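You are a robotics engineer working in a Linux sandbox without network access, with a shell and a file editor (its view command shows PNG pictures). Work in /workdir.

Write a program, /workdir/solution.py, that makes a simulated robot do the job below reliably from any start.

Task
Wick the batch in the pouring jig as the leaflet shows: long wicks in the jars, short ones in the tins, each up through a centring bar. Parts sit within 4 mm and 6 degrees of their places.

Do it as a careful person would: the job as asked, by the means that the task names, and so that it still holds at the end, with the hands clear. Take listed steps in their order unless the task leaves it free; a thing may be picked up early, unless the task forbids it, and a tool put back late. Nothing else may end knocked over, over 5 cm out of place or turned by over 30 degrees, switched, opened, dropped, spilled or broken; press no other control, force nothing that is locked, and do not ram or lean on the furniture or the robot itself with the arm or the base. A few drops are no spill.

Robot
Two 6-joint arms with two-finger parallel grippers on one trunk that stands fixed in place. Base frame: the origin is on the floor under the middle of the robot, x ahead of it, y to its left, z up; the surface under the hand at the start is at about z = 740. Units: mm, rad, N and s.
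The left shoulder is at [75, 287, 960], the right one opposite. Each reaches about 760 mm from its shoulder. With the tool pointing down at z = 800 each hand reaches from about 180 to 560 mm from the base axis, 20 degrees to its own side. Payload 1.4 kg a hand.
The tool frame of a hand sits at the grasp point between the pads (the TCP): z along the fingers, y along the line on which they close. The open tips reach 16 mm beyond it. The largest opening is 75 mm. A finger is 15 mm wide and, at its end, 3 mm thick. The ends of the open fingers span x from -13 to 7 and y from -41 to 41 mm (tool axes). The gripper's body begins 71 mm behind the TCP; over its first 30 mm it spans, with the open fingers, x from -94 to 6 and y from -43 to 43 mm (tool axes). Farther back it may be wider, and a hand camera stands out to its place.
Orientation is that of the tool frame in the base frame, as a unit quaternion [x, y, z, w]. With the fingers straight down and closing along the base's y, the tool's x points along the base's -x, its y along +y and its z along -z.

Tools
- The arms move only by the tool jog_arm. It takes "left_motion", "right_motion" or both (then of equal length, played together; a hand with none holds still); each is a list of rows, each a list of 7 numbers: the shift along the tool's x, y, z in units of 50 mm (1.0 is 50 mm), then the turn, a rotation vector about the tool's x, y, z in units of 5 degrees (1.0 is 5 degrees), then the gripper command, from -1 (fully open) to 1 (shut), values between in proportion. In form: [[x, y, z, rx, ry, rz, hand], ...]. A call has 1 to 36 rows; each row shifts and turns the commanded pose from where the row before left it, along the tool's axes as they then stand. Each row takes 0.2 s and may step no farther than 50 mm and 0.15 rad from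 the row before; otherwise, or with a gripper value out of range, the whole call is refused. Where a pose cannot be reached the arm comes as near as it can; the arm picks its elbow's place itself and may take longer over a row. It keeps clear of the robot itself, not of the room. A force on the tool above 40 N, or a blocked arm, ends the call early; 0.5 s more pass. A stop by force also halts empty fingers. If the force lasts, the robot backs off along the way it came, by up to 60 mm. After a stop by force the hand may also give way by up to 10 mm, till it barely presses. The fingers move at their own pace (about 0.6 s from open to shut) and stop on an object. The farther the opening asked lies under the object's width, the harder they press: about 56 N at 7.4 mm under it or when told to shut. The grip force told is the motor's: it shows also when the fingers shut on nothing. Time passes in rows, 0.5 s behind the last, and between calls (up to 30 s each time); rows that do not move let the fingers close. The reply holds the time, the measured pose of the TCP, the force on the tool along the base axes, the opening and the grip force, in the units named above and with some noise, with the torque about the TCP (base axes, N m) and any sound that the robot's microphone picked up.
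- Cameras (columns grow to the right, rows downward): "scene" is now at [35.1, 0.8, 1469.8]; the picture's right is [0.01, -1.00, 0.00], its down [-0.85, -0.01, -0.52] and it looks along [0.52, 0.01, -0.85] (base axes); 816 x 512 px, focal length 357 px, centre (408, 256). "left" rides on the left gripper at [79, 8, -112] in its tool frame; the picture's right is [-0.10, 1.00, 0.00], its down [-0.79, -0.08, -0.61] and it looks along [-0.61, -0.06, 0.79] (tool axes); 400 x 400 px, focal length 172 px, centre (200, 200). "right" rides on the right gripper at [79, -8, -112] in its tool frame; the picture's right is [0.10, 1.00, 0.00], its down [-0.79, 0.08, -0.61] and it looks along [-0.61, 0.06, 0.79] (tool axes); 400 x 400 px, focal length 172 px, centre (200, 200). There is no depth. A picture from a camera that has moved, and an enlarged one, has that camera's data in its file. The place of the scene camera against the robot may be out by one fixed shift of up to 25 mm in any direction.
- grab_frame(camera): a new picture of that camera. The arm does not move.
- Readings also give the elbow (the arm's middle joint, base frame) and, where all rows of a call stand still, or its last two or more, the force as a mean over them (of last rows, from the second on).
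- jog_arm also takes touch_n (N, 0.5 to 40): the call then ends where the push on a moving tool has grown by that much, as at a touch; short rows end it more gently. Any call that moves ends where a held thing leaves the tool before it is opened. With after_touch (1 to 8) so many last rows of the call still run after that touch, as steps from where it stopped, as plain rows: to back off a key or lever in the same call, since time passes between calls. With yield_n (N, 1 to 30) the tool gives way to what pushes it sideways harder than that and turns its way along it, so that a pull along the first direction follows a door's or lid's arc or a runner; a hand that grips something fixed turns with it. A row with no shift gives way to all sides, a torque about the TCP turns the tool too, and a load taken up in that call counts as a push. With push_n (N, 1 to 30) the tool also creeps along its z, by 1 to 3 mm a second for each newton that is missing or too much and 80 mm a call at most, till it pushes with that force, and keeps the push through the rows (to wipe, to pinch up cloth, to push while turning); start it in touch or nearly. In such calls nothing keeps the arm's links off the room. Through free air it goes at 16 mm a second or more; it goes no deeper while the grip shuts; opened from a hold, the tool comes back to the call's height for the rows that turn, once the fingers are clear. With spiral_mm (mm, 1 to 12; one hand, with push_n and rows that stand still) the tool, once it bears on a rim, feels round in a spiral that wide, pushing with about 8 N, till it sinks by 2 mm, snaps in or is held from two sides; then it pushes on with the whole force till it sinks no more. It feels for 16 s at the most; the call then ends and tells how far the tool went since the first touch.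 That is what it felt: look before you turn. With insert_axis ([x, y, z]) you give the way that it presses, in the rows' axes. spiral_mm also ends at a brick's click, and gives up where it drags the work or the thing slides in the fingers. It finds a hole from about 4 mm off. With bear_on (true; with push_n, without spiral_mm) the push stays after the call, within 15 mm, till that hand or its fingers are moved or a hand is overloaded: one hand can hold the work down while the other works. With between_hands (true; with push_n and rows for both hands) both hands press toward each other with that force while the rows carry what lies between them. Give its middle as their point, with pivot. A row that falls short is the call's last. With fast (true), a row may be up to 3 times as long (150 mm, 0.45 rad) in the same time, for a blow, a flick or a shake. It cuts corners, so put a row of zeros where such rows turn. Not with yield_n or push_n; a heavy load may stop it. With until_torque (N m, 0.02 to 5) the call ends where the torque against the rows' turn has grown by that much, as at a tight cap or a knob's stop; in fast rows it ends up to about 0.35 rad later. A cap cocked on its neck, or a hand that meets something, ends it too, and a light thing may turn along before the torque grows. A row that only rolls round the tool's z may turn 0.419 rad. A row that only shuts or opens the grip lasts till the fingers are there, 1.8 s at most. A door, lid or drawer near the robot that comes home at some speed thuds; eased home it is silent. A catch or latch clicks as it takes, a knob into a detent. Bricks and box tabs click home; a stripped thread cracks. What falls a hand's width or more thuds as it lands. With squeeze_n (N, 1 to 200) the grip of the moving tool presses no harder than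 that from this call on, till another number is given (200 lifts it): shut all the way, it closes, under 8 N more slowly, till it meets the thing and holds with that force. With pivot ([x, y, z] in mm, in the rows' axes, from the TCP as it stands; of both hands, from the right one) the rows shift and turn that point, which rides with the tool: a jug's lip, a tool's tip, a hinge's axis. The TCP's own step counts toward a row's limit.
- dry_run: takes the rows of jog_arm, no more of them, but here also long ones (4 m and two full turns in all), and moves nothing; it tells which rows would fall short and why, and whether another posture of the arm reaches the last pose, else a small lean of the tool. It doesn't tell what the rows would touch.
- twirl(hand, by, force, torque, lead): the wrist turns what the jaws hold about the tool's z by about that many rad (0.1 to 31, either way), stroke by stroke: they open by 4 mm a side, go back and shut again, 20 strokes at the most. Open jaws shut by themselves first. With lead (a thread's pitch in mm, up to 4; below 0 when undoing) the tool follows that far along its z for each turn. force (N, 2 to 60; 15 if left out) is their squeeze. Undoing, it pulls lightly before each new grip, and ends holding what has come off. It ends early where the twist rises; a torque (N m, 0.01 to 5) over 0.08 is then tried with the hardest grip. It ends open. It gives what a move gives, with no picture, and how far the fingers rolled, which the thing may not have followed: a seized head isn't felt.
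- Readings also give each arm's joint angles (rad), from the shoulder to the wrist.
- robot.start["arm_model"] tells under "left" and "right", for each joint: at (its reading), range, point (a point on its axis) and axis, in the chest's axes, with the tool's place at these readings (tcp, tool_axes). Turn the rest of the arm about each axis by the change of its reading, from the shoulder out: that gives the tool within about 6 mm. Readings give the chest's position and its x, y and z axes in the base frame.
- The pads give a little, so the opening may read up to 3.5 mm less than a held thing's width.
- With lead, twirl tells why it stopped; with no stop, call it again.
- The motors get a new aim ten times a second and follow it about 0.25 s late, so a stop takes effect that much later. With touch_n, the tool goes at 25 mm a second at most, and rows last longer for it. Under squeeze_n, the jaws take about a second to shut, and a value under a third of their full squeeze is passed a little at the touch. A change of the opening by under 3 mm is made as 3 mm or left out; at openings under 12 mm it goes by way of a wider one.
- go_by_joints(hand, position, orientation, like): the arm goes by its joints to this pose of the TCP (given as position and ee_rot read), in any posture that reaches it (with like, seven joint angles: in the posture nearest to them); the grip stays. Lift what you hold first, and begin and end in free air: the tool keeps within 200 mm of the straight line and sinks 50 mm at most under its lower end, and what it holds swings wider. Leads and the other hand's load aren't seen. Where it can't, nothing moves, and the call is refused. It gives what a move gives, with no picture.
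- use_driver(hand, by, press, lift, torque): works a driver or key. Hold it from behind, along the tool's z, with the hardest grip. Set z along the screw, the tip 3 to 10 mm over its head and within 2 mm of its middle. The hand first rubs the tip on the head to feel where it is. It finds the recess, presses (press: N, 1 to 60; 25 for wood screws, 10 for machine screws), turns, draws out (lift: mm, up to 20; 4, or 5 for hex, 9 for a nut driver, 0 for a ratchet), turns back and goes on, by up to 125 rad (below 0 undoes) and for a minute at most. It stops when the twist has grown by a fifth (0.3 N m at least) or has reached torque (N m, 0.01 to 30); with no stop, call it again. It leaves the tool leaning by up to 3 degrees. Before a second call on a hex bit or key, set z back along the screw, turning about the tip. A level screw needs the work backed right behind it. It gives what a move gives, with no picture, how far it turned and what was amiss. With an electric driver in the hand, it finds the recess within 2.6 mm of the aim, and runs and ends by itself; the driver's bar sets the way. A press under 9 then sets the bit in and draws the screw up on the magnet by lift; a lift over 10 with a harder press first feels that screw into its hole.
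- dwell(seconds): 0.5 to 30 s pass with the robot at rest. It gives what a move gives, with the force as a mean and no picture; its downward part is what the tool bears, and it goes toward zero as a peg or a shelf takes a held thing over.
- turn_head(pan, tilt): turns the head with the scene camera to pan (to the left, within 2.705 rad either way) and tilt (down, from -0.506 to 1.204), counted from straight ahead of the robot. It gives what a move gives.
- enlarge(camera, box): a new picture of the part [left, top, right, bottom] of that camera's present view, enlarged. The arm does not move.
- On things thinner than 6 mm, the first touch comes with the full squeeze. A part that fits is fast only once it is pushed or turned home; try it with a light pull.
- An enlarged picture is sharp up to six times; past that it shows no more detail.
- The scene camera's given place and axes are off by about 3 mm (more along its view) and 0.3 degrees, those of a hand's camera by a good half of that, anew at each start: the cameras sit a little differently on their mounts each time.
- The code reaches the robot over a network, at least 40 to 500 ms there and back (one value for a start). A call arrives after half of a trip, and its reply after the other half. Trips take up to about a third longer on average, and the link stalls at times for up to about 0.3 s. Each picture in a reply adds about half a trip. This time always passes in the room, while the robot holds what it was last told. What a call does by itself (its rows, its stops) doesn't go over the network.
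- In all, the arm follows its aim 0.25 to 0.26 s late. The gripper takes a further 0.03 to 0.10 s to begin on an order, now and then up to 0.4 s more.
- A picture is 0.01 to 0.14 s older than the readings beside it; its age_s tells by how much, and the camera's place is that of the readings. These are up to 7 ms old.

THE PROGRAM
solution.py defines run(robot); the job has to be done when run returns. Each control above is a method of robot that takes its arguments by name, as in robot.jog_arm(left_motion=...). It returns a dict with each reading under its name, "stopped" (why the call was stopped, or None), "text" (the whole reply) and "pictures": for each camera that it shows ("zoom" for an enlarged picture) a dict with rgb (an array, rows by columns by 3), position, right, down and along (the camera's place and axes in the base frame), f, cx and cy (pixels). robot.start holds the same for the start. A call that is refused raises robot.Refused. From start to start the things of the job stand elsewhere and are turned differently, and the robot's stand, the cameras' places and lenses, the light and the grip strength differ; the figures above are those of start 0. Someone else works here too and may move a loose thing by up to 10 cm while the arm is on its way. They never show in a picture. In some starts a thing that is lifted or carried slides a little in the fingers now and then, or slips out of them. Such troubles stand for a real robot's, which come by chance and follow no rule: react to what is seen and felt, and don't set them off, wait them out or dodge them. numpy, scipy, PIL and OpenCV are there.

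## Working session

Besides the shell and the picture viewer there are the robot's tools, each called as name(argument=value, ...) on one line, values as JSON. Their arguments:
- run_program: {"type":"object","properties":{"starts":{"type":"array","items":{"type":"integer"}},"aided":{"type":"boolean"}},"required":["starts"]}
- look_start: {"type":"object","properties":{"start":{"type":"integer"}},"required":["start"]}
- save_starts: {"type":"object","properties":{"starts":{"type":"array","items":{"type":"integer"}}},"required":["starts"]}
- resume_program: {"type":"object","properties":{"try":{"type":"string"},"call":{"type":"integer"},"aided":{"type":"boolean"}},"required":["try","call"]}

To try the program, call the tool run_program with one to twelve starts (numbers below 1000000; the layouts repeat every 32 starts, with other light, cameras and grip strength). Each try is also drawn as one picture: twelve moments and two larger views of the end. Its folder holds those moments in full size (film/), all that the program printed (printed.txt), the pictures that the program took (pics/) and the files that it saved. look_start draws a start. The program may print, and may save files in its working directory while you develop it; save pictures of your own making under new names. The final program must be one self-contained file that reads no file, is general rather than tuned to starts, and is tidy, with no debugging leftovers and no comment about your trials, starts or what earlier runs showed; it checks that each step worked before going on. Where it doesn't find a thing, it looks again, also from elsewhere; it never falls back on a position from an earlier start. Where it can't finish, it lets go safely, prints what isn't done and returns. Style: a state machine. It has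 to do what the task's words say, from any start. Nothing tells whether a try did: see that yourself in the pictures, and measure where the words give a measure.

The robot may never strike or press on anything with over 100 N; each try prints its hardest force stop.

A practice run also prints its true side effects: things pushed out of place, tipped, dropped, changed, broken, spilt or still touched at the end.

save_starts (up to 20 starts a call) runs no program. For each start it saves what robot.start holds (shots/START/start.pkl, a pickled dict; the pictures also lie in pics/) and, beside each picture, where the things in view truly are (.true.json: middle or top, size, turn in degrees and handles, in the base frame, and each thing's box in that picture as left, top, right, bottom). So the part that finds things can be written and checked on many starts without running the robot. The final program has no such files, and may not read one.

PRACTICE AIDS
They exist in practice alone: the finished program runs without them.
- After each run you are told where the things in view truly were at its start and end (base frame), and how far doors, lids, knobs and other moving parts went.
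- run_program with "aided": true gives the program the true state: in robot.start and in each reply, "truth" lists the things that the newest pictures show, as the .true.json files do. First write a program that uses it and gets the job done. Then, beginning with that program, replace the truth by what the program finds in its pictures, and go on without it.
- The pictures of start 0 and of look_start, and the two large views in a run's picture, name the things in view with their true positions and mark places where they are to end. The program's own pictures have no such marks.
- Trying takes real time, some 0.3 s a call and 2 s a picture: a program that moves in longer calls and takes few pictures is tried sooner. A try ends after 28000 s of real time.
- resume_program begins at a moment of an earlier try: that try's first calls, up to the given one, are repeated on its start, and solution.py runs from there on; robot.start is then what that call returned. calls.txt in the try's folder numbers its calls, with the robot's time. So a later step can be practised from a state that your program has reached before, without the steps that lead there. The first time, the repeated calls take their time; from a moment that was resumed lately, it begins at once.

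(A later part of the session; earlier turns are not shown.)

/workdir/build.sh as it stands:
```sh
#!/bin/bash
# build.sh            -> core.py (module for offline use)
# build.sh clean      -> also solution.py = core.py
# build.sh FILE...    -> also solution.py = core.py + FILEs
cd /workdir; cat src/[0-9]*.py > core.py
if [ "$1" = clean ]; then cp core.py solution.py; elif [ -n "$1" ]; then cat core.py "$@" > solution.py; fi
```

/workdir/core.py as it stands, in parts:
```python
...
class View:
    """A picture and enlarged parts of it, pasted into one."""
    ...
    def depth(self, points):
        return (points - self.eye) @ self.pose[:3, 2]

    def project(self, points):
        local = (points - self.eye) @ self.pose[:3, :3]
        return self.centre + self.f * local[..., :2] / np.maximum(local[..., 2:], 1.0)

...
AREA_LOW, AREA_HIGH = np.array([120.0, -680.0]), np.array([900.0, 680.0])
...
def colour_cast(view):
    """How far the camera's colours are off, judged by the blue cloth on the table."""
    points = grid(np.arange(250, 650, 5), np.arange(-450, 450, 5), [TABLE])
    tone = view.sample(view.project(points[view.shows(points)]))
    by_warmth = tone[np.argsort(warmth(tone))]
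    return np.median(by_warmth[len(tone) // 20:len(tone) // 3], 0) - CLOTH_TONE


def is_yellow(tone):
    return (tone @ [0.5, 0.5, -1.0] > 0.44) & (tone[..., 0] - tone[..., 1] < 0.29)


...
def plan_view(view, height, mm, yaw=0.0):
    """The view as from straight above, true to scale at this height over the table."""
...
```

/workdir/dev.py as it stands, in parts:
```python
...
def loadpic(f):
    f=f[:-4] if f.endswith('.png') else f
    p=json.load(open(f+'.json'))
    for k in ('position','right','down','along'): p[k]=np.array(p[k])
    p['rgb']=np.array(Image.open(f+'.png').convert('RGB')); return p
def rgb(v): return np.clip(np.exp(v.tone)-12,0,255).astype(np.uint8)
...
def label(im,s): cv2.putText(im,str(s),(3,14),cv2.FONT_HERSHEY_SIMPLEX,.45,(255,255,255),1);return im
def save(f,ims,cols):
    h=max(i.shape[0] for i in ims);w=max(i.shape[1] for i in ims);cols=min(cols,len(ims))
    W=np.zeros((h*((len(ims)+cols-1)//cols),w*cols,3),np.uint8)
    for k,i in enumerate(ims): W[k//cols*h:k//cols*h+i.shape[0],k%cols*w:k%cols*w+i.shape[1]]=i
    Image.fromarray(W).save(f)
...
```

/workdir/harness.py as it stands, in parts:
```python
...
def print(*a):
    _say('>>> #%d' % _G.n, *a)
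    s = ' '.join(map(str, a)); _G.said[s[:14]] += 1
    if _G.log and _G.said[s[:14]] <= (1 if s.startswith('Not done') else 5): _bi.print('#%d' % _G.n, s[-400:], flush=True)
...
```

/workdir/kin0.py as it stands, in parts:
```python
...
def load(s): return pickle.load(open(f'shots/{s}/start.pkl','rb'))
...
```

run_program(starts=[200,201,202,203,204,205,206,207,208,209,210,211])

```text
start 200: the program ran to its end; ended at 1053 s after 775 calls; force stops 0; side effects: none; picture: runs/027_start200/film.png
truly, at the start (base frame, mm): amber jar middle [436.0, 397.0, 774.0], turned 165.0 degrees; long wick middle [231.0, -111.0, 789.0], turned -89.0 degrees; centring bar middle [348.0, 256.0, 748.0], turned 162.0 degrees; low tin middle [545.0, 32.0, 760.0], turned 149.0 degrees; short wick middle [241.0, 304.0, 775.0], turned -75.0 degrees; centring bar middle [322.0, 172.0, 748.0], turned -11.0 degrees; amber jar middle [508.0, 139.0, 774.0], turned -67.0 degrees; long wick middle [380.0, -190.0, 789.0], turned -68.0 degrees; centring bar middle [287.0, 58.0, 748.0], turned 139.0 degrees; low tin middle [253.0, -179.0, 760.0], turned -93.0 degrees; short wick middle [513.0, 240.0, 775.0], turned 19.0 degrees; centring bar middle [569.0, -83.0, 748.0], turned -166.0 degrees; amber jar middle [600.0, 142.0, 774.0], turned -19.0 degrees; long wick middle [569.0, -209.0, 789.0], turned -88.0 degrees; centring bar middle [341.0, -42.0, 748.0], turned -99.0 degrees; rotor vane middle [434.0, -304.0, 764.0], turned 90.0 degrees
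truly, at the end (base frame, mm): amber jar middle [434.0, 70.0, 787.0], turned 116.0 degrees; long wick middle [435.0, 231.0, 807.0], turned -88.0 degrees; centring bar middle [434.0, 68.0, 823.0], turned 180.0 degrees; low tin middle [434.0, 150.0, 773.0], turned -151.0 degrees; short wick middle [434.0, 150.0, 793.0], turned -163.0 degrees; centring bar middle [435.0, 230.0, 823.0], turned 0.0 degrees; amber jar middle [435.0, 231.0, 787.0], turned -97.0 degrees; centring bar middle [434.0, 149.0, 795.0], turned 180.0 degrees; low tin middle [435.0, -11.0, 773.0], turned 57.0 degrees; short wick middle [434.0, -11.0, 793.0], turned -24.0 degrees; centring bar middle [435.0, -11.0, 795.0], turned 0.0 degrees; amber jar middle [434.0, -90.0, 787.0], turned -48.0 degrees; long wick middle [434.0, 70.0, 807.0], turned -168.0 degrees; centring bar middle [434.0, -91.0, 823.0], turned -180.0 degrees; rotor hub middle [340.0, -440.0, 755.0], turned -90.0 degrees; wax fir tree middle [365.0, -745.0, 768.0], turned -90.0 degrees
Trying again: the tin was caught on its way down
Trying again: the tin was caught on its way down
Trying again: the tin was caught on its way down
Trying again: the tin was caught on its way down
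Trying again: the tin was caught on its way down
Trying again: the tin was caught on its way down
Trying again: the tin was caught on its way down
Trying again: the tin was caught on its way down
Setback: the bar or a thing near it is not where it was

start 201: the program ran to its end; ended at 1090 s after 698 calls; force stops 0; side effects: none; picture: runs/027_start201/film.png
truly, at the start (base frame, mm): amber jar middle [547.0, 186.0, 774.0], turned 57.0 degrees; long wick middle [340.0, -322.0, 789.0], turned -122.0 degrees; centring bar middle [358.0, 188.0, 748.0], turned 74.0 degrees; low tin middle [530.0, -145.0, 760.0], turned 158.0 degrees; centring bar middle [248.0, 39.0, 748.0], turned -133.0 degrees; amber jar middle [494.0, 40.0, 774.0], turned -63.0 degrees; long wick middle [415.0, -371.0, 789.0], turned -129.0 degrees; centring bar middle [280.0, -86.0, 748.0], turned -21.0 degrees; low tin middle [474.0, -253.0, 760.0], turned 69.0 degrees; short wick middle [220.0, 210.0, 775.0], turned -26.0 degrees; centring bar middle [215.0, -458.0, 748.0], turned 142.0 degrees; amber jar middle [475.0, -40.0, 774.0], turned 1.0 degrees; long wick middle [459.0, -359.0, 789.0], turned -113.0 degrees; centring bar middle [283.0, -247.0, 748.0], turned -144.0 degrees; rotor vane middle [384.0, -454.0, 764.0], turned 90.0 degrees; rotor vane middle [440.0, -454.0, 764.0], turned 90.0 degrees
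truly, at the end (base frame, mm): amber jar middle [384.0, 80.0, 787.0], turned -122.0 degrees; long wick middle [384.0, -80.0, 807.0], turned -120.0 degrees; centring bar middle [386.0, 0.0, 795.0], turned 0.0 degrees; low tin middle [386.0, 0.0, 773.0], turned 24.0 degrees; centring bar middle [385.0, 80.0, 823.0], turned 0.0 degrees; amber jar middle [385.0, -79.0, 787.0], turned -78.0 degrees; centring bar middle [385.0, -80.0, 823.0], turned 180.0 degrees; low tin middle [386.0, -160.0, 773.0], turned -155.0 degrees; short wick middle [386.0, -1.0, 793.0], turned -167.0 degrees; centring bar middle [385.0, -240.0, 823.0], turned 180.0 degrees; amber jar middle [385.0, -241.0, 787.0], turned 167.0 degrees; long wick middle [385.0, 80.0, 807.0], turned -46.0 degrees; centring bar middle [385.0, -160.0, 795.0], turned 179.0 degrees; rotor hub middle [290.0, -590.0, 755.0], turned -90.0 degrees; rotor vane middle [384.0, -572.0, 764.0], turned -90.0 degrees; rotor vane middle [384.0, -454.0, 764.0], turned 90.0 degrees
Trying again: the short wick sits badly
Trying again: the bar did not go over the wick

start 202: the program ran to its end; ended at 1074 s after 719 calls; force stops 0; side effects: none; picture: runs/027_start202/film.png
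truly, at the start (base frame, mm): amber jar middle [271.0, 413.0, 774.0], turned -131.0 degrees; long wick middle [311.0, -120.0, 789.0], turned -66.0 degrees; centring bar middle [587.0, 270.0, 748.0], turned 96.0 degrees; low tin middle [463.0, 276.0, 760.0], turned 178.0 degrees; short wick middle [467.0, 184.0, 775.0], turned 78.0 degrees; centring bar middle [254.0, 67.0, 748.0], turned 10.0 degrees; amber jar middle [305.0, 283.0, 774.0], turned -50.0 degrees; long wick middle [424.0, -130.0, 789.0], turned -100.0 degrees; centring bar middle [466.0, 107.0, 748.0], turned -143.0 degrees; low tin middle [538.0, -20.0, 760.0], turned -52.0 degrees; short wick middle [511.0, 186.0, 775.0], turned 165.0 degrees; centring bar middle [276.0, -235.0, 748.0], turned -4.0 degrees; amber jar middle [469.0, 379.0, 774.0], turned -56.0 degrees; long wick middle [569.0, -147.0, 789.0], turned -59.0 degrees; centring bar middle [303.0, -46.0, 748.0], turned 113.0 degrees; rotor vane middle [384.0, -372.0, 764.0], turned -90.0 degrees
truly, at the end (base frame, mm): amber jar middle [384.0, 120.0, 787.0], turned -101.0 degrees; long wick middle [384.0, 280.0, 807.0], turned -167.0 degrees; centring bar middle [385.0, 121.0, 823.0], turned 0.0 degrees; low tin middle [385.0, 199.0, 773.0], turned 88.0 degrees; short wick middle [385.0, 200.0, 793.0], turned -41.0 degrees; centring bar middle [385.0, 282.0, 823.0], turned 0.0 degrees; amber jar middle [385.0, 279.0, 787.0], turned -95.0 degrees; centring bar middle [385.0, 200.0, 795.0], turned -180.0 degrees; low tin middle [386.0, 40.0, 773.0], turned 68.0 degrees; centring bar middle [385.0, 40.0, 795.0], turned 0.0 degrees; amber jar middle [384.0, -40.0, 787.0], turned -130.0 degrees; long wick middle [385.0, 121.0, 807.0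], turned -129.0 degrees; centring bar middle [384.0, -40.0, 823.0], turned 0.0 degrees; rotor hub middle [290.0, -390.0, 755.0], turned -90.0 degrees; wax fir tree middle [315.0, -695.0, 768.0], turned -90.0 degrees; carousel base middle [400.0, -555.0, 757.0], turned -90.0 degrees
Setback: the tin or a thing near it is not where it was
Trying again: the long wick is not over its place
Trying again: the long wick is not over its place
Trying again: the long wick is not over its place
Trying again: the long wick is not over its place
Trying again: the long wick is not over its place
Trying again: the long wick is not over its place

start 203: the program ran to its end; ended at 924 s after 658 calls; force stops 0; side effects: none; picture: runs/027_start203/film.png
truly, at the start (base frame, mm): amber jar middle [513.0, 253.0, 774.0], turned 34.0 degrees; long wick middle [385.0, -100.0, 789.0], turned -89.0 degrees; centring bar middle [283.0, 268.0, 748.0], turned 123.0 degrees; low tin middle [521.0, -12.0, 760.0], turned 45.0 degrees; short wick middle [481.0, 402.0, 775.0], turned 90.0 degrees; centring bar middle [348.0, 374.0, 748.0], turned -90.0 degrees; amber jar middle [602.0, 273.0, 774.0], turned 112.0 degrees; long wick middle [338.0, -116.0, 789.0], turned -76.0 degrees; centring bar middle [293.0, 80.0, 748.0], turned -14.0 degrees; low tin middle [587.0, -126.0, 760.0], turned -105.0 degrees; short wick middle [294.0, 352.0, 775.0], turned -119.0 degrees; centring bar middle [257.0, 155.0, 748.0], turned 10.0 degrees; amber jar middle [540.0, 155.0, 774.0], turned -79.0 degrees; long wick middle [469.0, -162.0, 789.0], turned -71.0 degrees; centring bar middle [333.0, -40.0, 748.0], turned -159.0 degrees; rotor vane middle [434.0, -254.0, 764.0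], turned 90.0 degrees
truly, at the end (base frame, mm): amber jar middle [434.0, 119.0, 787.0], turned 4.0 degrees; long wick middle [435.0, 280.0, 807.0], turned 151.0 degrees; centring bar middle [435.0, 40.0, 795.0], turned 180.0 degrees; low tin middle [434.0, 200.0, 773.0], turned 114.0 degrees; short wick middle [434.0, 200.0, 793.0], turned 48.0 degrees; centring bar middle [434.0, 200.0, 795.0], turned -180.0 degrees; amber jar middle [435.0, -39.0, 787.0], turned 67.0 degrees; long wick middle [434.0, 120.0, 807.0], turned 117.0 degrees; centring bar middle [435.0, -39.0, 823.0], turned -180.0 degrees; low tin middle [436.0, 40.0, 773.0], turned -179.0 degrees; short wick middle [435.0, 40.0, 793.0], turned -27.0 degrees; centring bar middle [435.0, 280.0, 823.0], turned 0.0 degrees; amber jar middle [435.0, 279.0, 787.0], turned 101.0 degrees; long wick middle [436.0, -39.0, 807.0], turned -71.0 degrees; centring bar middle [434.0, 120.0, 823.0], turned 0.0 degrees; rotor hub middle [340.0, -390.0, 755.0], turned -90.0 degrees
Trying again: the bar did not go over the wick

start 204: the program ran to its end; ended at 1084 s after 730 calls; force stops 0; side effects: none; picture: runs/027_start204/film.png
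truly, at the start (base frame, mm): amber jar middle [348.0, 233.0, 774.0], turned 124.0 degrees; long wick middle [374.0, -238.0, 789.0], turned -63.0 degrees; centring bar middle [282.0, 77.0, 748.0], turned -94.0 degrees; low tin middle [613.0, -186.0, 760.0], turned 169.0 degrees; short wick middle [527.0, 169.0, 775.0], turned -94.0 degrees; centring bar middle [352.0, 22.0, 748.0], turned 157.0 degrees; amber jar middle [552.0, -24.0, 774.0], turned -2.0 degrees; long wick middle [373.0, -335.0, 789.0], turned -122.0 degrees; centring bar middle [305.0, -79.0, 748.0], turned -19.0 degrees; low tin middle [537.0, -281.0, 760.0], turned 156.0 degrees; short wick middle [608.0, 202.0, 775.0], turned -79.0 degrees; centring bar middle [597.0, 103.0, 748.0], turned 161.0 degrees; amber jar middle [508.0, -177.0, 774.0], turned 101.0 degrees; long wick middle [422.0, -333.0, 789.0], turned -98.0 degrees; centring bar middle [322.0, -285.0, 748.0], turned 104.0 degrees; rotor vane middle [434.0, -454.0, 764.0], turned 90.0 degrees
truly, at the end (base frame, mm): amber jar middle [434.0, 80.0, 787.0], turned 124.0 degrees; centring bar middle [436.0, 0.0, 795.0], turned 0.0 degrees; low tin middle [435.0, -159.0, 773.0], turned 109.0 degrees; short wick middle [436.0, 0.0, 793.0], turned 30.0 degrees; centring bar middle [434.0, -240.0, 823.0], turned 0.0 degrees; amber jar middle [435.0, -79.0, 787.0], turned -17.0 degrees; long wick middle [435.0, -79.0, 807.0], turned 103.0 degrees; centring bar middle [434.0, -80.0, 823.0], turned -180.0 degrees; low tin middle [435.0, 0.0, 773.0], turned 21.0 degrees; centring bar middle [434.0, 77.0, 823.0], turned 180.0 degrees; amber jar middle [434.0, -241.0, 787.0], turned 116.0 degrees; long wick middle [435.0, 79.0, 807.0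], turned -64.0 degrees; centring bar middle [436.0, -159.0, 795.0], turned 180.0 degrees; rotor hub middle [340.0, -590.0, 755.0], turned -90.0 degrees; rotor vane middle [434.0, -572.0, 764.0], turned -90.0 degrees; rotor vane middle [434.0, -454.0, 764.0], turned 90.0 degrees
Setback: the jar or a thing near it is not where it was
Trying again: the short wick sits badly

start 205: the program ran to its end; ended at 911 s after 645 calls; force stops 0; side effects: none; picture: runs/027_start205/film.png
truly, at the start (base frame, mm): amber jar middle [592.0, 273.0, 774.0], turned 112.0 degrees; long wick middle [291.0, -182.0, 789.0], turned -104.0 degrees; centring bar middle [339.0, 324.0, 748.0], turned -19.0 degrees; low tin middle [536.0, -17.0, 760.0], turned -60.0 degrees; short wick middle [506.0, 203.0, 775.0], turned 24.0 degrees; centring bar middle [285.0, 150.0, 748.0], turned -17.0 degrees; amber jar middle [553.0, -129.0, 774.0], turned -62.0 degrees; long wick middle [365.0, -179.0, 789.0], turned -118.0 degrees; centring bar middle [285.0, 78.0, 748.0], turned 160.0 degrees; low tin middle [298.0, -271.0, 760.0], turned -67.0 degrees; short wick middle [597.0, 188.0, 775.0], turned -14.0 degrees; centring bar middle [265.0, 11.0, 748.0], turned 24.0 degrees; amber jar middle [515.0, 119.0, 774.0], turned -148.0 degrees; long wick middle [448.0, -219.0, 789.0], turned -78.0 degrees; centring bar middle [323.0, -130.0, 748.0], turned 14.0 degrees; rotor vane middle [434.0, -304.0, 764.0], turned 90.0 degrees
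truly, at the end (base frame, mm): amber jar middle [434.0, 70.0, 787.0], turned 67.0 degrees; long wick middle [434.0, 230.0, 807.0], turned -43.0 degrees; centring bar middle [434.0, 71.0, 823.0], turned 0.0 degrees; low tin middle [435.0, 150.0, 773.0], turned -104.0 degrees; short wick middle [434.0, -10.0, 793.0], turned -21.0 degrees; centring bar middle [435.0, 151.0, 795.0], turned 0.0 degrees; amber jar middle [434.0, -90.0, 787.0], turned -77.0 degrees; long wick middle [435.0, -90.0, 807.0], turned -119.0 degrees; centring bar middle [434.0, -9.0, 795.0], turned 0.0 degrees; low tin middle [434.0, -10.0, 773.0], turned 67.0 degrees; short wick middle [434.0, 151.0, 793.0], turned 150.0 degrees; centring bar middle [435.0, -90.0, 823.0], turned 0.0 degrees; amber jar middle [434.0, 230.0, 787.0], turned -133.0 degrees; long wick middle [434.0, 71.0, 807.0], turned -19.0 degrees; centring bar middle [434.0, 231.0, 823.0], turned -180.0 degrees; rotor hub middle [340.0, -440.0, 755.0], turned -90.0 degrees
Setback: the tin or a thing near it is not where it was
Trying again: the bar did not go over the wick

start 206: the program ran to its end; ended at 1081 s after 689 calls; force stops 0; side effects: none; picture: runs/027_start206/film.png
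truly, at the start (base frame, mm): amber jar middle [518.0, 331.0, 774.0], turned 18.0 degrees; long wick middle [307.0, -205.0, 789.0], turned -119.0 degrees; centring bar middle [527.0, 220.0, 748.0], turned 78.0 degrees; low tin middle [488.0, 15.0, 760.0], turned 2.0 degrees; short wick middle [455.0, 230.0, 775.0], turned -120.0 degrees; centring bar middle [228.0, 143.0, 748.0], turned -108.0 degrees; amber jar middle [565.0, 121.0, 774.0], turned 92.0 degrees; long wick middle [363.0, -186.0, 789.0], turned -115.0 degrees; centring bar middle [232.0, 298.0, 748.0], turned 99.0 degrees; low tin middle [240.0, -160.0, 760.0], turned -12.0 degrees; short wick middle [434.0, 298.0, 775.0], turned 25.0 degrees; centring bar middle [272.0, 5.0, 748.0], turned 17.0 degrees; amber jar middle [467.0, -116.0, 774.0], turned 78.0 degrees; long wick middle [471.0, -216.0, 789.0], turned -111.0 degrees; centring bar middle [242.0, -60.0, 748.0], turned -31.0 degrees; rotor vane middle [384.0, -304.0, 764.0], turned 90.0 degrees
truly, at the end (base frame, mm): amber jar middle [385.0, 230.0, 787.0], turned 17.0 degrees; centring bar middle [385.0, 148.0, 795.0], turned -178.0 degrees; low tin middle [385.0, 150.0, 773.0], turned -179.0 degrees; short wick middle [384.0, -9.0, 793.0], turned 15.0 degrees; centring bar middle [385.0, 231.0, 823.0], turned -180.0 degrees; amber jar middle [384.0, 70.0, 787.0], turned 61.0 degrees; long wick middle [384.0, 71.0, 807.0], turned 109.0 degrees; centring bar middle [384.0, -9.0, 795.0], turned 179.0 degrees; low tin middle [385.0, -9.0, 773.0], turned 33.0 degrees; short wick middle [385.0, 149.0, 793.0], turned -78.0 degrees; centring bar middle [385.0, 71.0, 823.0], turned -180.0 degrees; amber jar middle [385.0, -89.0, 787.0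], turned 78.0 degrees; centring bar middle [385.0, -90.0, 823.0], turned 0.0 degrees; rotor hub middle [290.0, -440.0, 755.0], turned -90.0 degrees; rotor vane middle [384.0, -422.0, 764.0], turned -90.0 degrees; carousel base middle [400.0, -605.0, 757.0], turned -90.0 degrees

start 207: the program ran to its end; ended at 1283 s after 724 calls; force stops 0; side effects: none; picture: runs/027_start207/film.png
truly, at the start (base frame, mm): amber jar middle [620.0, 175.0, 774.0], turned 161.0 degrees; long wick middle [410.0, -242.0, 789.0], turned -124.0 degrees; centring bar middle [421.0, 226.0, 748.0], turned -81.0 degrees; low tin middle [588.0, -18.0, 760.0], turned -59.0 degrees; short wick middle [314.0, 290.0, 775.0], turned 144.0 degrees; centring bar middle [359.0, 154.0, 748.0], turned 18.0 degrees; amber jar middle [464.0, 320.0, 774.0], turned 70.0 degrees; long wick middle [409.0, -166.0, 789.0], turned -98.0 degrees; centring bar middle [382.0, 63.0, 748.0], turned 30.0 degrees; low tin middle [583.0, -182.0, 760.0], turned -121.0 degrees; short wick middle [607.0, 75.0, 775.0], turned -19.0 degrees; centring bar middle [308.0, -52.0, 748.0], turned 75.0 degrees; amber jar middle [613.0, 262.0, 774.0], turned 85.0 degrees; long wick middle [492.0, -276.0, 789.0], turned -80.0 degrees; centring bar middle [346.0, -190.0, 748.0], turned 98.0 degrees; rotor vane middle [484.0, -354.0, 764.0], turned 90.0 degrees
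truly, at the end (base frame, mm): amber jar middle [486.0, -140.0, 787.0], turned 100.0 degrees; centring bar middle [484.0, 179.0, 823.0], turned 179.0 degrees; low tin middle [485.0, -60.0, 773.0], turned -113.0 degrees; short wick middle [485.0, 101.0, 793.0], turned -19.0 degrees; centring bar middle [485.0, 21.0, 823.0], turned 0.0 degrees; amber jar middle [484.0, 180.0, 787.0], turned 40.0 degrees; long wick middle [484.0, 180.0, 807.0], turned 136.0 degrees; centring bar middle [485.0, 102.0, 795.0], turned 0.0 degrees; low tin middle [485.0, 100.0, 773.0], turned -77.0 degrees; short wick middle [485.0, -61.0, 793.0], turned -70.0 degrees; centring bar middle [484.0, -60.0, 795.0], turned 0.0 degrees; amber jar middle [484.0, 20.0, 787.0], turned 41.0 degrees; long wick middle [485.0, 21.0, 807.0], turned 154.0 degrees; centring bar middle [485.0, -141.0, 823.0], turned 0.0 degrees; rotor hub middle [390.0, -490.0, 755.0], turned -90.0 degrees; rotor vane middle [484.0, -472.0, 764.0], turned -90.0 degrees
Setback: the jar or a thing near it is not where it was

start 208: the program ran to its end; ended at 995 s after 708 calls; force stops 0; side effects: none; picture: runs/027_start208/film.png
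truly, at the start (base frame, mm): amber jar middle [564.0, 160.0, 774.0], turned -23.0 degrees; long wick middle [251.0, -313.0, 789.0], turned -86.0 degrees; centring bar middle [531.0, 43.0, 748.0], turned -4.0 degrees; low tin middle [531.0, -341.0, 760.0], turned 54.0 degrees; short wick middle [304.0, -117.0, 775.0], turned -51.0 degrees; centring bar middle [217.0, 172.0, 748.0], turned 30.0 degrees; amber jar middle [533.0, -164.0, 774.0], turned -175.0 degrees; long wick middle [373.0, -349.0, 789.0], turned -97.0 degrees; centring bar middle [281.0, -15.0, 748.0], turned 7.0 degrees; low tin middle [530.0, -252.0, 760.0], turned 173.0 degrees; short wick middle [491.0, 88.0, 775.0], turned 55.0 degrees; centring bar middle [491.0, -7.0, 748.0], turned -9.0 degrees; amber jar middle [528.0, -83.0, 774.0], turned -84.0 degrees; long wick middle [433.0, -366.0, 789.0], turned -109.0 degrees; centring bar middle [294.0, -287.0, 748.0], turned 78.0 degrees; rotor vane middle [384.0, -454.0, 764.0], turned 90.0 degrees
truly, at the end (base frame, mm): amber jar middle [384.0, 80.0, 787.0], turned -68.0 degrees; long wick middle [385.0, -79.0, 807.0], turned 6.0 degrees; centring bar middle [385.0, -78.0, 823.0], turned 1.0 degrees; low tin middle [385.0, -160.0, 773.0], turned 69.0 degrees; short wick middle [386.0, -160.0, 793.0], turned -70.0 degrees; centring bar middle [385.0, 81.0, 823.0], turned 0.0 degrees; amber jar middle [385.0, -241.0, 787.0], turned 6.0 degrees; long wick middle [385.0, -240.0, 807.0], turned -174.0 degrees; centring bar middle [385.0, -240.0, 823.0], turned 0.0 degrees; low tin middle [384.0, 0.0, 773.0], turned 38.0 degrees; short wick middle [384.0, 0.0, 793.0], turned -173.0 degrees; centring bar middle [384.0, -1.0, 795.0], turned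 -1.0 degrees; amber jar middle [385.0, -80.0, 787.0], turned 82.0 degrees; centring bar middle [386.0, -160.0, 795.0], turned -180.0 degrees; rotor hub middle [290.0, -590.0, 755.0], turned -90.0 degrees; rotor vane middle [384.0, -572.0, 764.0], turned -90.0 degrees
Trying again: the bar sits badly

start 209: the program ran to its end; ended at 1049 s after 792 calls; force stops 0; side effects: none; picture: runs/027_start209/film.png
truly, at the start (base frame, mm): amber jar middle [382.0, 188.0, 774.0], turned 132.0 degrees; long wick middle [606.0, 20.0, 789.0], turned -59.0 degrees; centring bar middle [188.0, 345.0, 748.0], turned 60.0 degrees; low tin middle [635.0, 231.0, 760.0], turned -15.0 degrees; short wick middle [289.0, 489.0, 775.0], turned -32.0 degrees; centring bar middle [239.0, 434.0, 748.0], turned 55.0 degrees; amber jar middle [424.0, 436.0, 774.0], turned 76.0 degrees; long wick middle [626.0, 63.0, 789.0], turned -71.0 degrees; centring bar middle [309.0, 267.0, 748.0], turned -122.0 degrees; low tin middle [554.0, 90.0, 760.0], turned 99.0 degrees; short wick middle [299.0, 345.0, 775.0], turned -84.0 degrees; centring bar middle [453.0, 117.0, 748.0], turned 71.0 degrees; amber jar middle [568.0, 377.0, 774.0], turned 9.0 degrees; long wick middle [779.0, 211.0, 789.0], turned -80.0 degrees; centring bar middle [635.0, -41.0, 748.0], turned 35.0 degrees
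truly, at the end (base frame, mm): amber jar middle [470.0, 287.0, 787.0], turned 163.0 degrees; centring bar middle [584.0, 173.0, 823.0], turned 44.0 degrees; low tin middle [527.0, 229.0, 773.0], turned -30.0 degrees; short wick middle [527.0, 229.0, 793.0], turned -60.0 degrees; centring bar middle [471.0, 285.0, 823.0], turned 45.0 degrees; amber jar middle [357.0, 399.0, 787.0], turned 16.0 degrees; long wick middle [470.0, 286.0, 807.0], turned 94.0 degrees; centring bar middle [527.0, 229.0, 795.0], turned -135.0 degrees; low tin middle [414.0, 342.0, 773.0], turned 128.0 degrees; centring bar middle [413.0, 343.0, 795.0], turned -135.0 degrees; amber jar middle [583.0, 173.0, 787.0], turned 8.0 degrees; long wick middle [584.0, 173.0, 807.0], turned -4.0 degrees; centring bar middle [356.0, 400.0, 823.0], turned 45.0 degrees
Setback: the jar or a thing near it is not where it was
Setback: the bar or a thing near it is not where it was

start 210: the program ran to its end; ended at 1005 s after 629 calls; force stops 0; side effects: none; picture: runs/027_start210/film.png
truly, at the start (base frame, mm): amber jar middle [516.0, 177.0, 774.0], turned 103.0 degrees; long wick middle [237.0, -214.0, 789.0], turned -108.0 degrees; centring bar middle [287.0, 158.0, 748.0], turned 153.0 degrees; low tin middle [510.0, 50.0, 760.0], turned -122.0 degrees; short wick middle [468.0, 251.0, 775.0], turned -33.0 degrees; centring bar middle [339.0, 80.0, 748.0], turned -4.0 degrees; amber jar middle [608.0, 111.0, 774.0], turned 59.0 degrees; long wick middle [392.0, -299.0, 789.0], turned -73.0 degrees; centring bar middle [307.0, 1.0, 748.0], turned 41.0 degrees; low tin middle [524.0, -146.0, 760.0], turned 6.0 degrees; short wick middle [358.0, 210.0, 775.0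], turned 175.0 degrees; centring bar middle [339.0, -58.0, 748.0], turned 3.0 degrees; amber jar middle [555.0, -54.0, 774.0], turned 62.0 degrees; long wick middle [555.0, -242.0, 789.0], turned -91.0 degrees; centring bar middle [336.0, -193.0, 748.0], turned -176.0 degrees; rotor vane middle [434.0, -404.0, 764.0], turned 90.0 degrees
truly, at the end (base frame, mm): amber jar middle [435.0, 130.0, 787.0], turned 87.0 degrees; long wick middle [435.0, 129.0, 807.0], turned -2.0 degrees; centring bar middle [434.0, 48.0, 795.0], turned -180.0 degrees; low tin middle [435.0, 50.0, 773.0], turned -168.0 degrees; centring bar middle [435.0, 130.0, 823.0], turned 0.0 degrees; amber jar middle [435.0, -30.0, 787.0], turned 29.0 degrees; centring bar middle [434.0, -110.0, 795.0], turned 0.0 degrees; low tin middle [435.0, -110.0, 773.0], turned 22.0 degrees; short wick middle [435.0, 49.0, 793.0], turned 124.0 degrees; centring bar middle [435.0, -30.0, 823.0], turned 0.0 degrees; amber jar middle [435.0, -190.0, 787.0], turned 77.0 degrees; long wick middle [434.0, -30.0, 807.0], turned -61.0 degrees; centring bar middle [435.0, -190.0, 823.0], turned -180.0 degrees; rotor hub middle [340.0, -540.0, 755.0], turned -90.0 degrees; rotor vane middle [434.0, -522.0, 764.0], turned -90.0 degrees; rotor vane middle [434.0, -404.0, 764.0], turned 90.0 degrees

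start 211: the program ran to its end; ended at 1275 s after 711 calls; force stops 0; side effects: none; picture: runs/027_start211/film.png
truly, at the start (base frame, mm): amber jar middle [603.0, 198.0, 774.0], turned 160.0 degrees; long wick middle [263.0, -188.0, 789.0], turned -77.0 degrees; centring bar middle [313.0, 120.0, 748.0], turned 35.0 degrees; low tin middle [527.0, -111.0, 760.0], turned 71.0 degrees; short wick middle [297.0, 236.0, 775.0], turned -127.0 degrees; centring bar middle [360.0, 253.0, 748.0], turned -123.0 degrees; amber jar middle [597.0, -298.0, 774.0], turned 125.0 degrees; long wick middle [468.0, -323.0, 789.0], turned -75.0 degrees; centring bar middle [316.0, 30.0, 748.0], turned -103.0 degrees; low tin middle [351.0, -185.0, 760.0], turned 106.0 degrees; centring bar middle [288.0, -62.0, 748.0], turned -113.0 degrees; amber jar middle [552.0, 20.0, 774.0], turned 44.0 degrees; long wick middle [506.0, -220.0, 789.0], turned -105.0 degrees; centring bar middle [581.0, -196.0, 748.0], turned -159.0 degrees; rotor hub middle [340.0, -540.0, 755.0], turned -90.0 degrees; rotor vane middle [434.0, -522.0, 764.0], turned -90.0 degrees
truly, at the end (base frame, mm): amber jar middle [435.0, 130.0, 787.0], turned 116.0 degrees; long wick middle [434.0, 131.0, 807.0], turned -75.0 degrees; centring bar middle [434.0, 129.0, 823.0], turned 0.0 degrees; low tin middle [435.0, 51.0, 773.0], turned 146.0 degrees; short wick middle [434.0, 51.0, 793.0], turned -131.0 degrees; centring bar middle [435.0, 51.0, 795.0], turned -180.0 degrees; amber jar middle [434.0, -190.0, 787.0], turned 140.0 degrees; long wick middle [435.0, -30.0, 807.0], turned -31.0 degrees; centring bar middle [434.0, -189.0, 823.0], turned -180.0 degrees; low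 tin middle [434.0, -110.0, 773.0], turned -134.0 degrees; short wick middle [435.0, -110.0, 793.0], turned -59.0 degrees; centring bar middle [434.0, -109.0, 795.0], turned -179.0 degrees; amber jar middle [434.0, -30.0, 787.0], turned 14.0 degrees; centring bar middle [434.0, -31.0, 823.0], turned -180.0 degrees; rotor hub middle [340.0, -540.0, 755.0], turned -90.0 degrees; rotor vane middle [434.0, -522.0, 764.0], turned -90.0 degrees
Setback: the bar or a thing near it is not where it was
```

```bash
cd /workdir; ls runs/027_start200 runs/027_start200/film; ls runs/027_start200/pics | tail -8; python3 -c "
from PIL import Image; import glob
for f in sorted(glob.glob('runs/027_start200/film/*.png'))[-4:]: print(f, Image.open(f).size)"; head -5 runs/027_start200/calls.txt
```

```text
runs/027_start200:
calls.txt
film
film.png
pics
printed.txt
solution.py

runs/027_start200/film:
00_0s.png
01_37s.png
02_90s.png
03_116s.png
04_172s.png
05_242s.png
06_346s.png
07_489s.png
08_671s.png
09_786s.png
10_923s.png
11_1053s.png
824_zoom.json
824_zoom.png
825_zoom.json
825_zoom.png
826_zoom.json
826_zoom.png
827_zoom.json
827_zoom.png
runs/027_start200/film/08_671s.png (640, 400)
runs/027_start200/film/09_786s.png (640, 400)
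runs/027_start200/film/10_923s.png (640, 400)
runs/027_start200/film/11_1053s.png (640, 400)
1 1.7 s go_by_joints
2 3.6 s go_by_joints
3 4.8 s turn_head
4 4.9 s grab_frame
5 6.7 s turn_head
```

View /workdir/runs/027_start204/film.png

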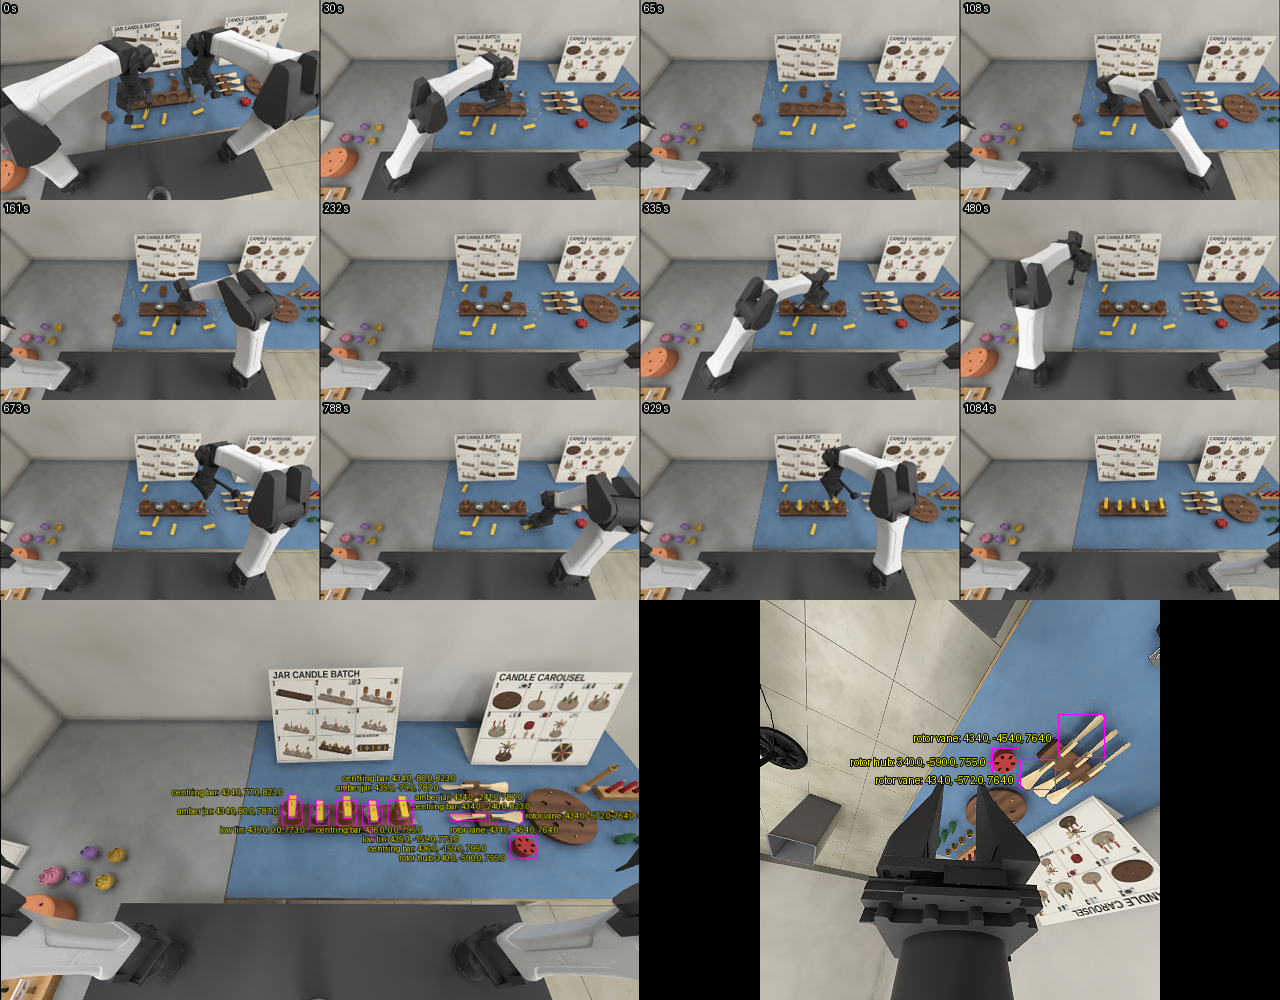

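```bash
cd /workdir && export OMP_NUM_THREADS=1 OPENBLAS_NUM_THREADS=1; cat > t81.py <<'E'
# end pictures of a batch, from the last head tiles
from dev import *
ims=[]
for run in sorted(glob.glob(sys.argv[1])):
    fs=sorted(glob.glob(run+'/pics/*_zoom.json'),key=lambda f:int(os.path.basename(f).split('_')[0]))
    hs=[f[:-5] for f in fs if json.load(open(f))['position'][2]>1400][-6:]
    v=View([loadpic(f) for f in hs]); v.tone-=colour_cast(v)
    flat=plan_view(v,70,2.0); y=np.argwhere(cv2.morphologyEx(np.uint8(is_yellow(flat)),cv2.MORPH_OPEN,np.ones((5,5)))>0)*2+AREA_LOW
    y=y[(y[:,0]>300)&(y[:,0]<640)&(y[:,1]>-300)&(y[:,1]<440)]
    c=np.r_[np.median(y,0),800]; u=v.project(c); s=1.75/(v.f/v.depth(c))
    ims.append(label(cv2.warpAffine(rgb(v),np.array([[s,0,400-s*u[0]],[0,s,110-s*u[1]]]),(800,220),flags=cv2.INTER_CUBIC),run[5:]))
save('v/m.png',ims,2)
E
python3 t81.py 'runs/027_*'
```

```text
(no output)
```

View /workdir/v/m.png

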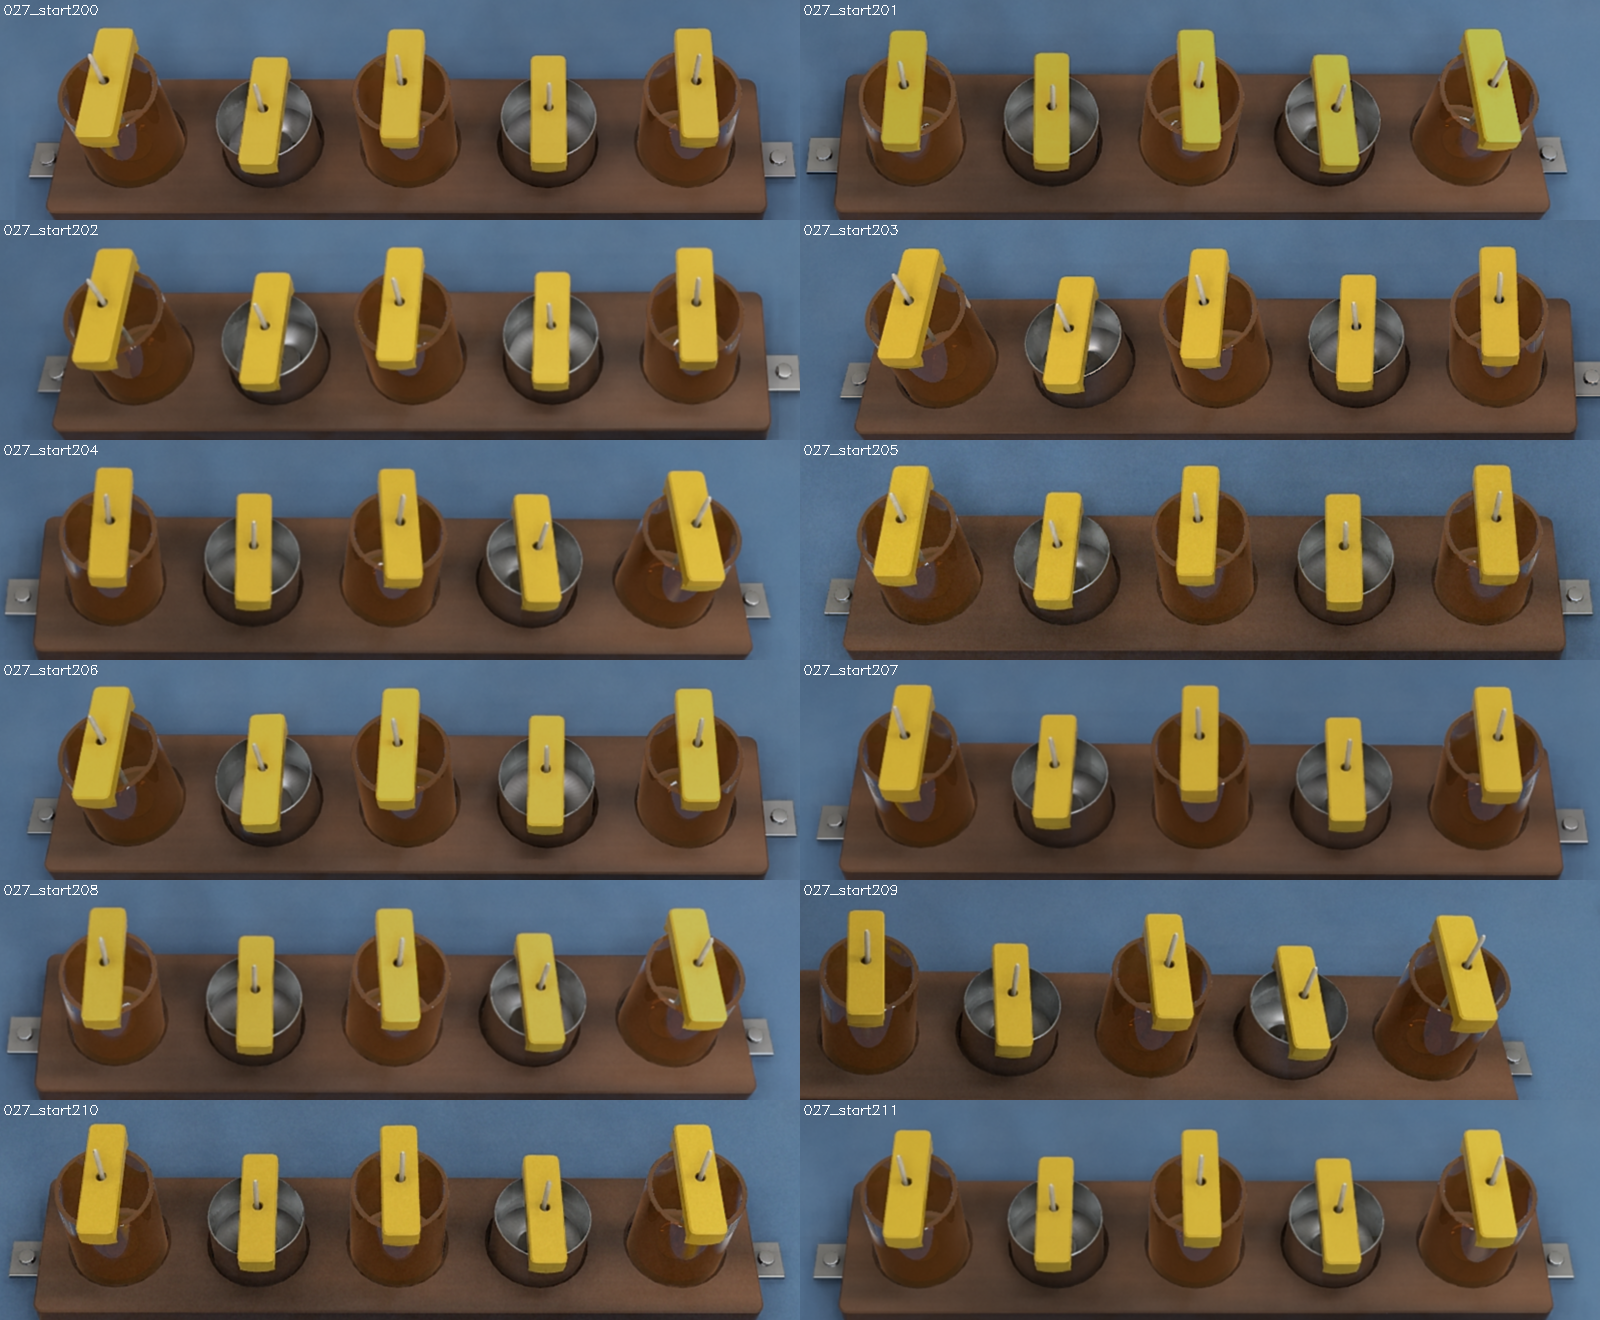

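```bash
cd /workdir && cp solution.py solution_v26.py && ./build.sh harness.py && tail -3 solution.py | cut -c1-100
```

```text
        _arm_dog(False)
        print('END t=%.0f real %.0f cpu %.0f' % (_G.t, _time.time() - _G.t0, _time.process_time()))
        if not replay: _pk.dump((robot.start, rec.log, _G.snaps, _G.big), open('rec.pkl', 'wb')); _G
```

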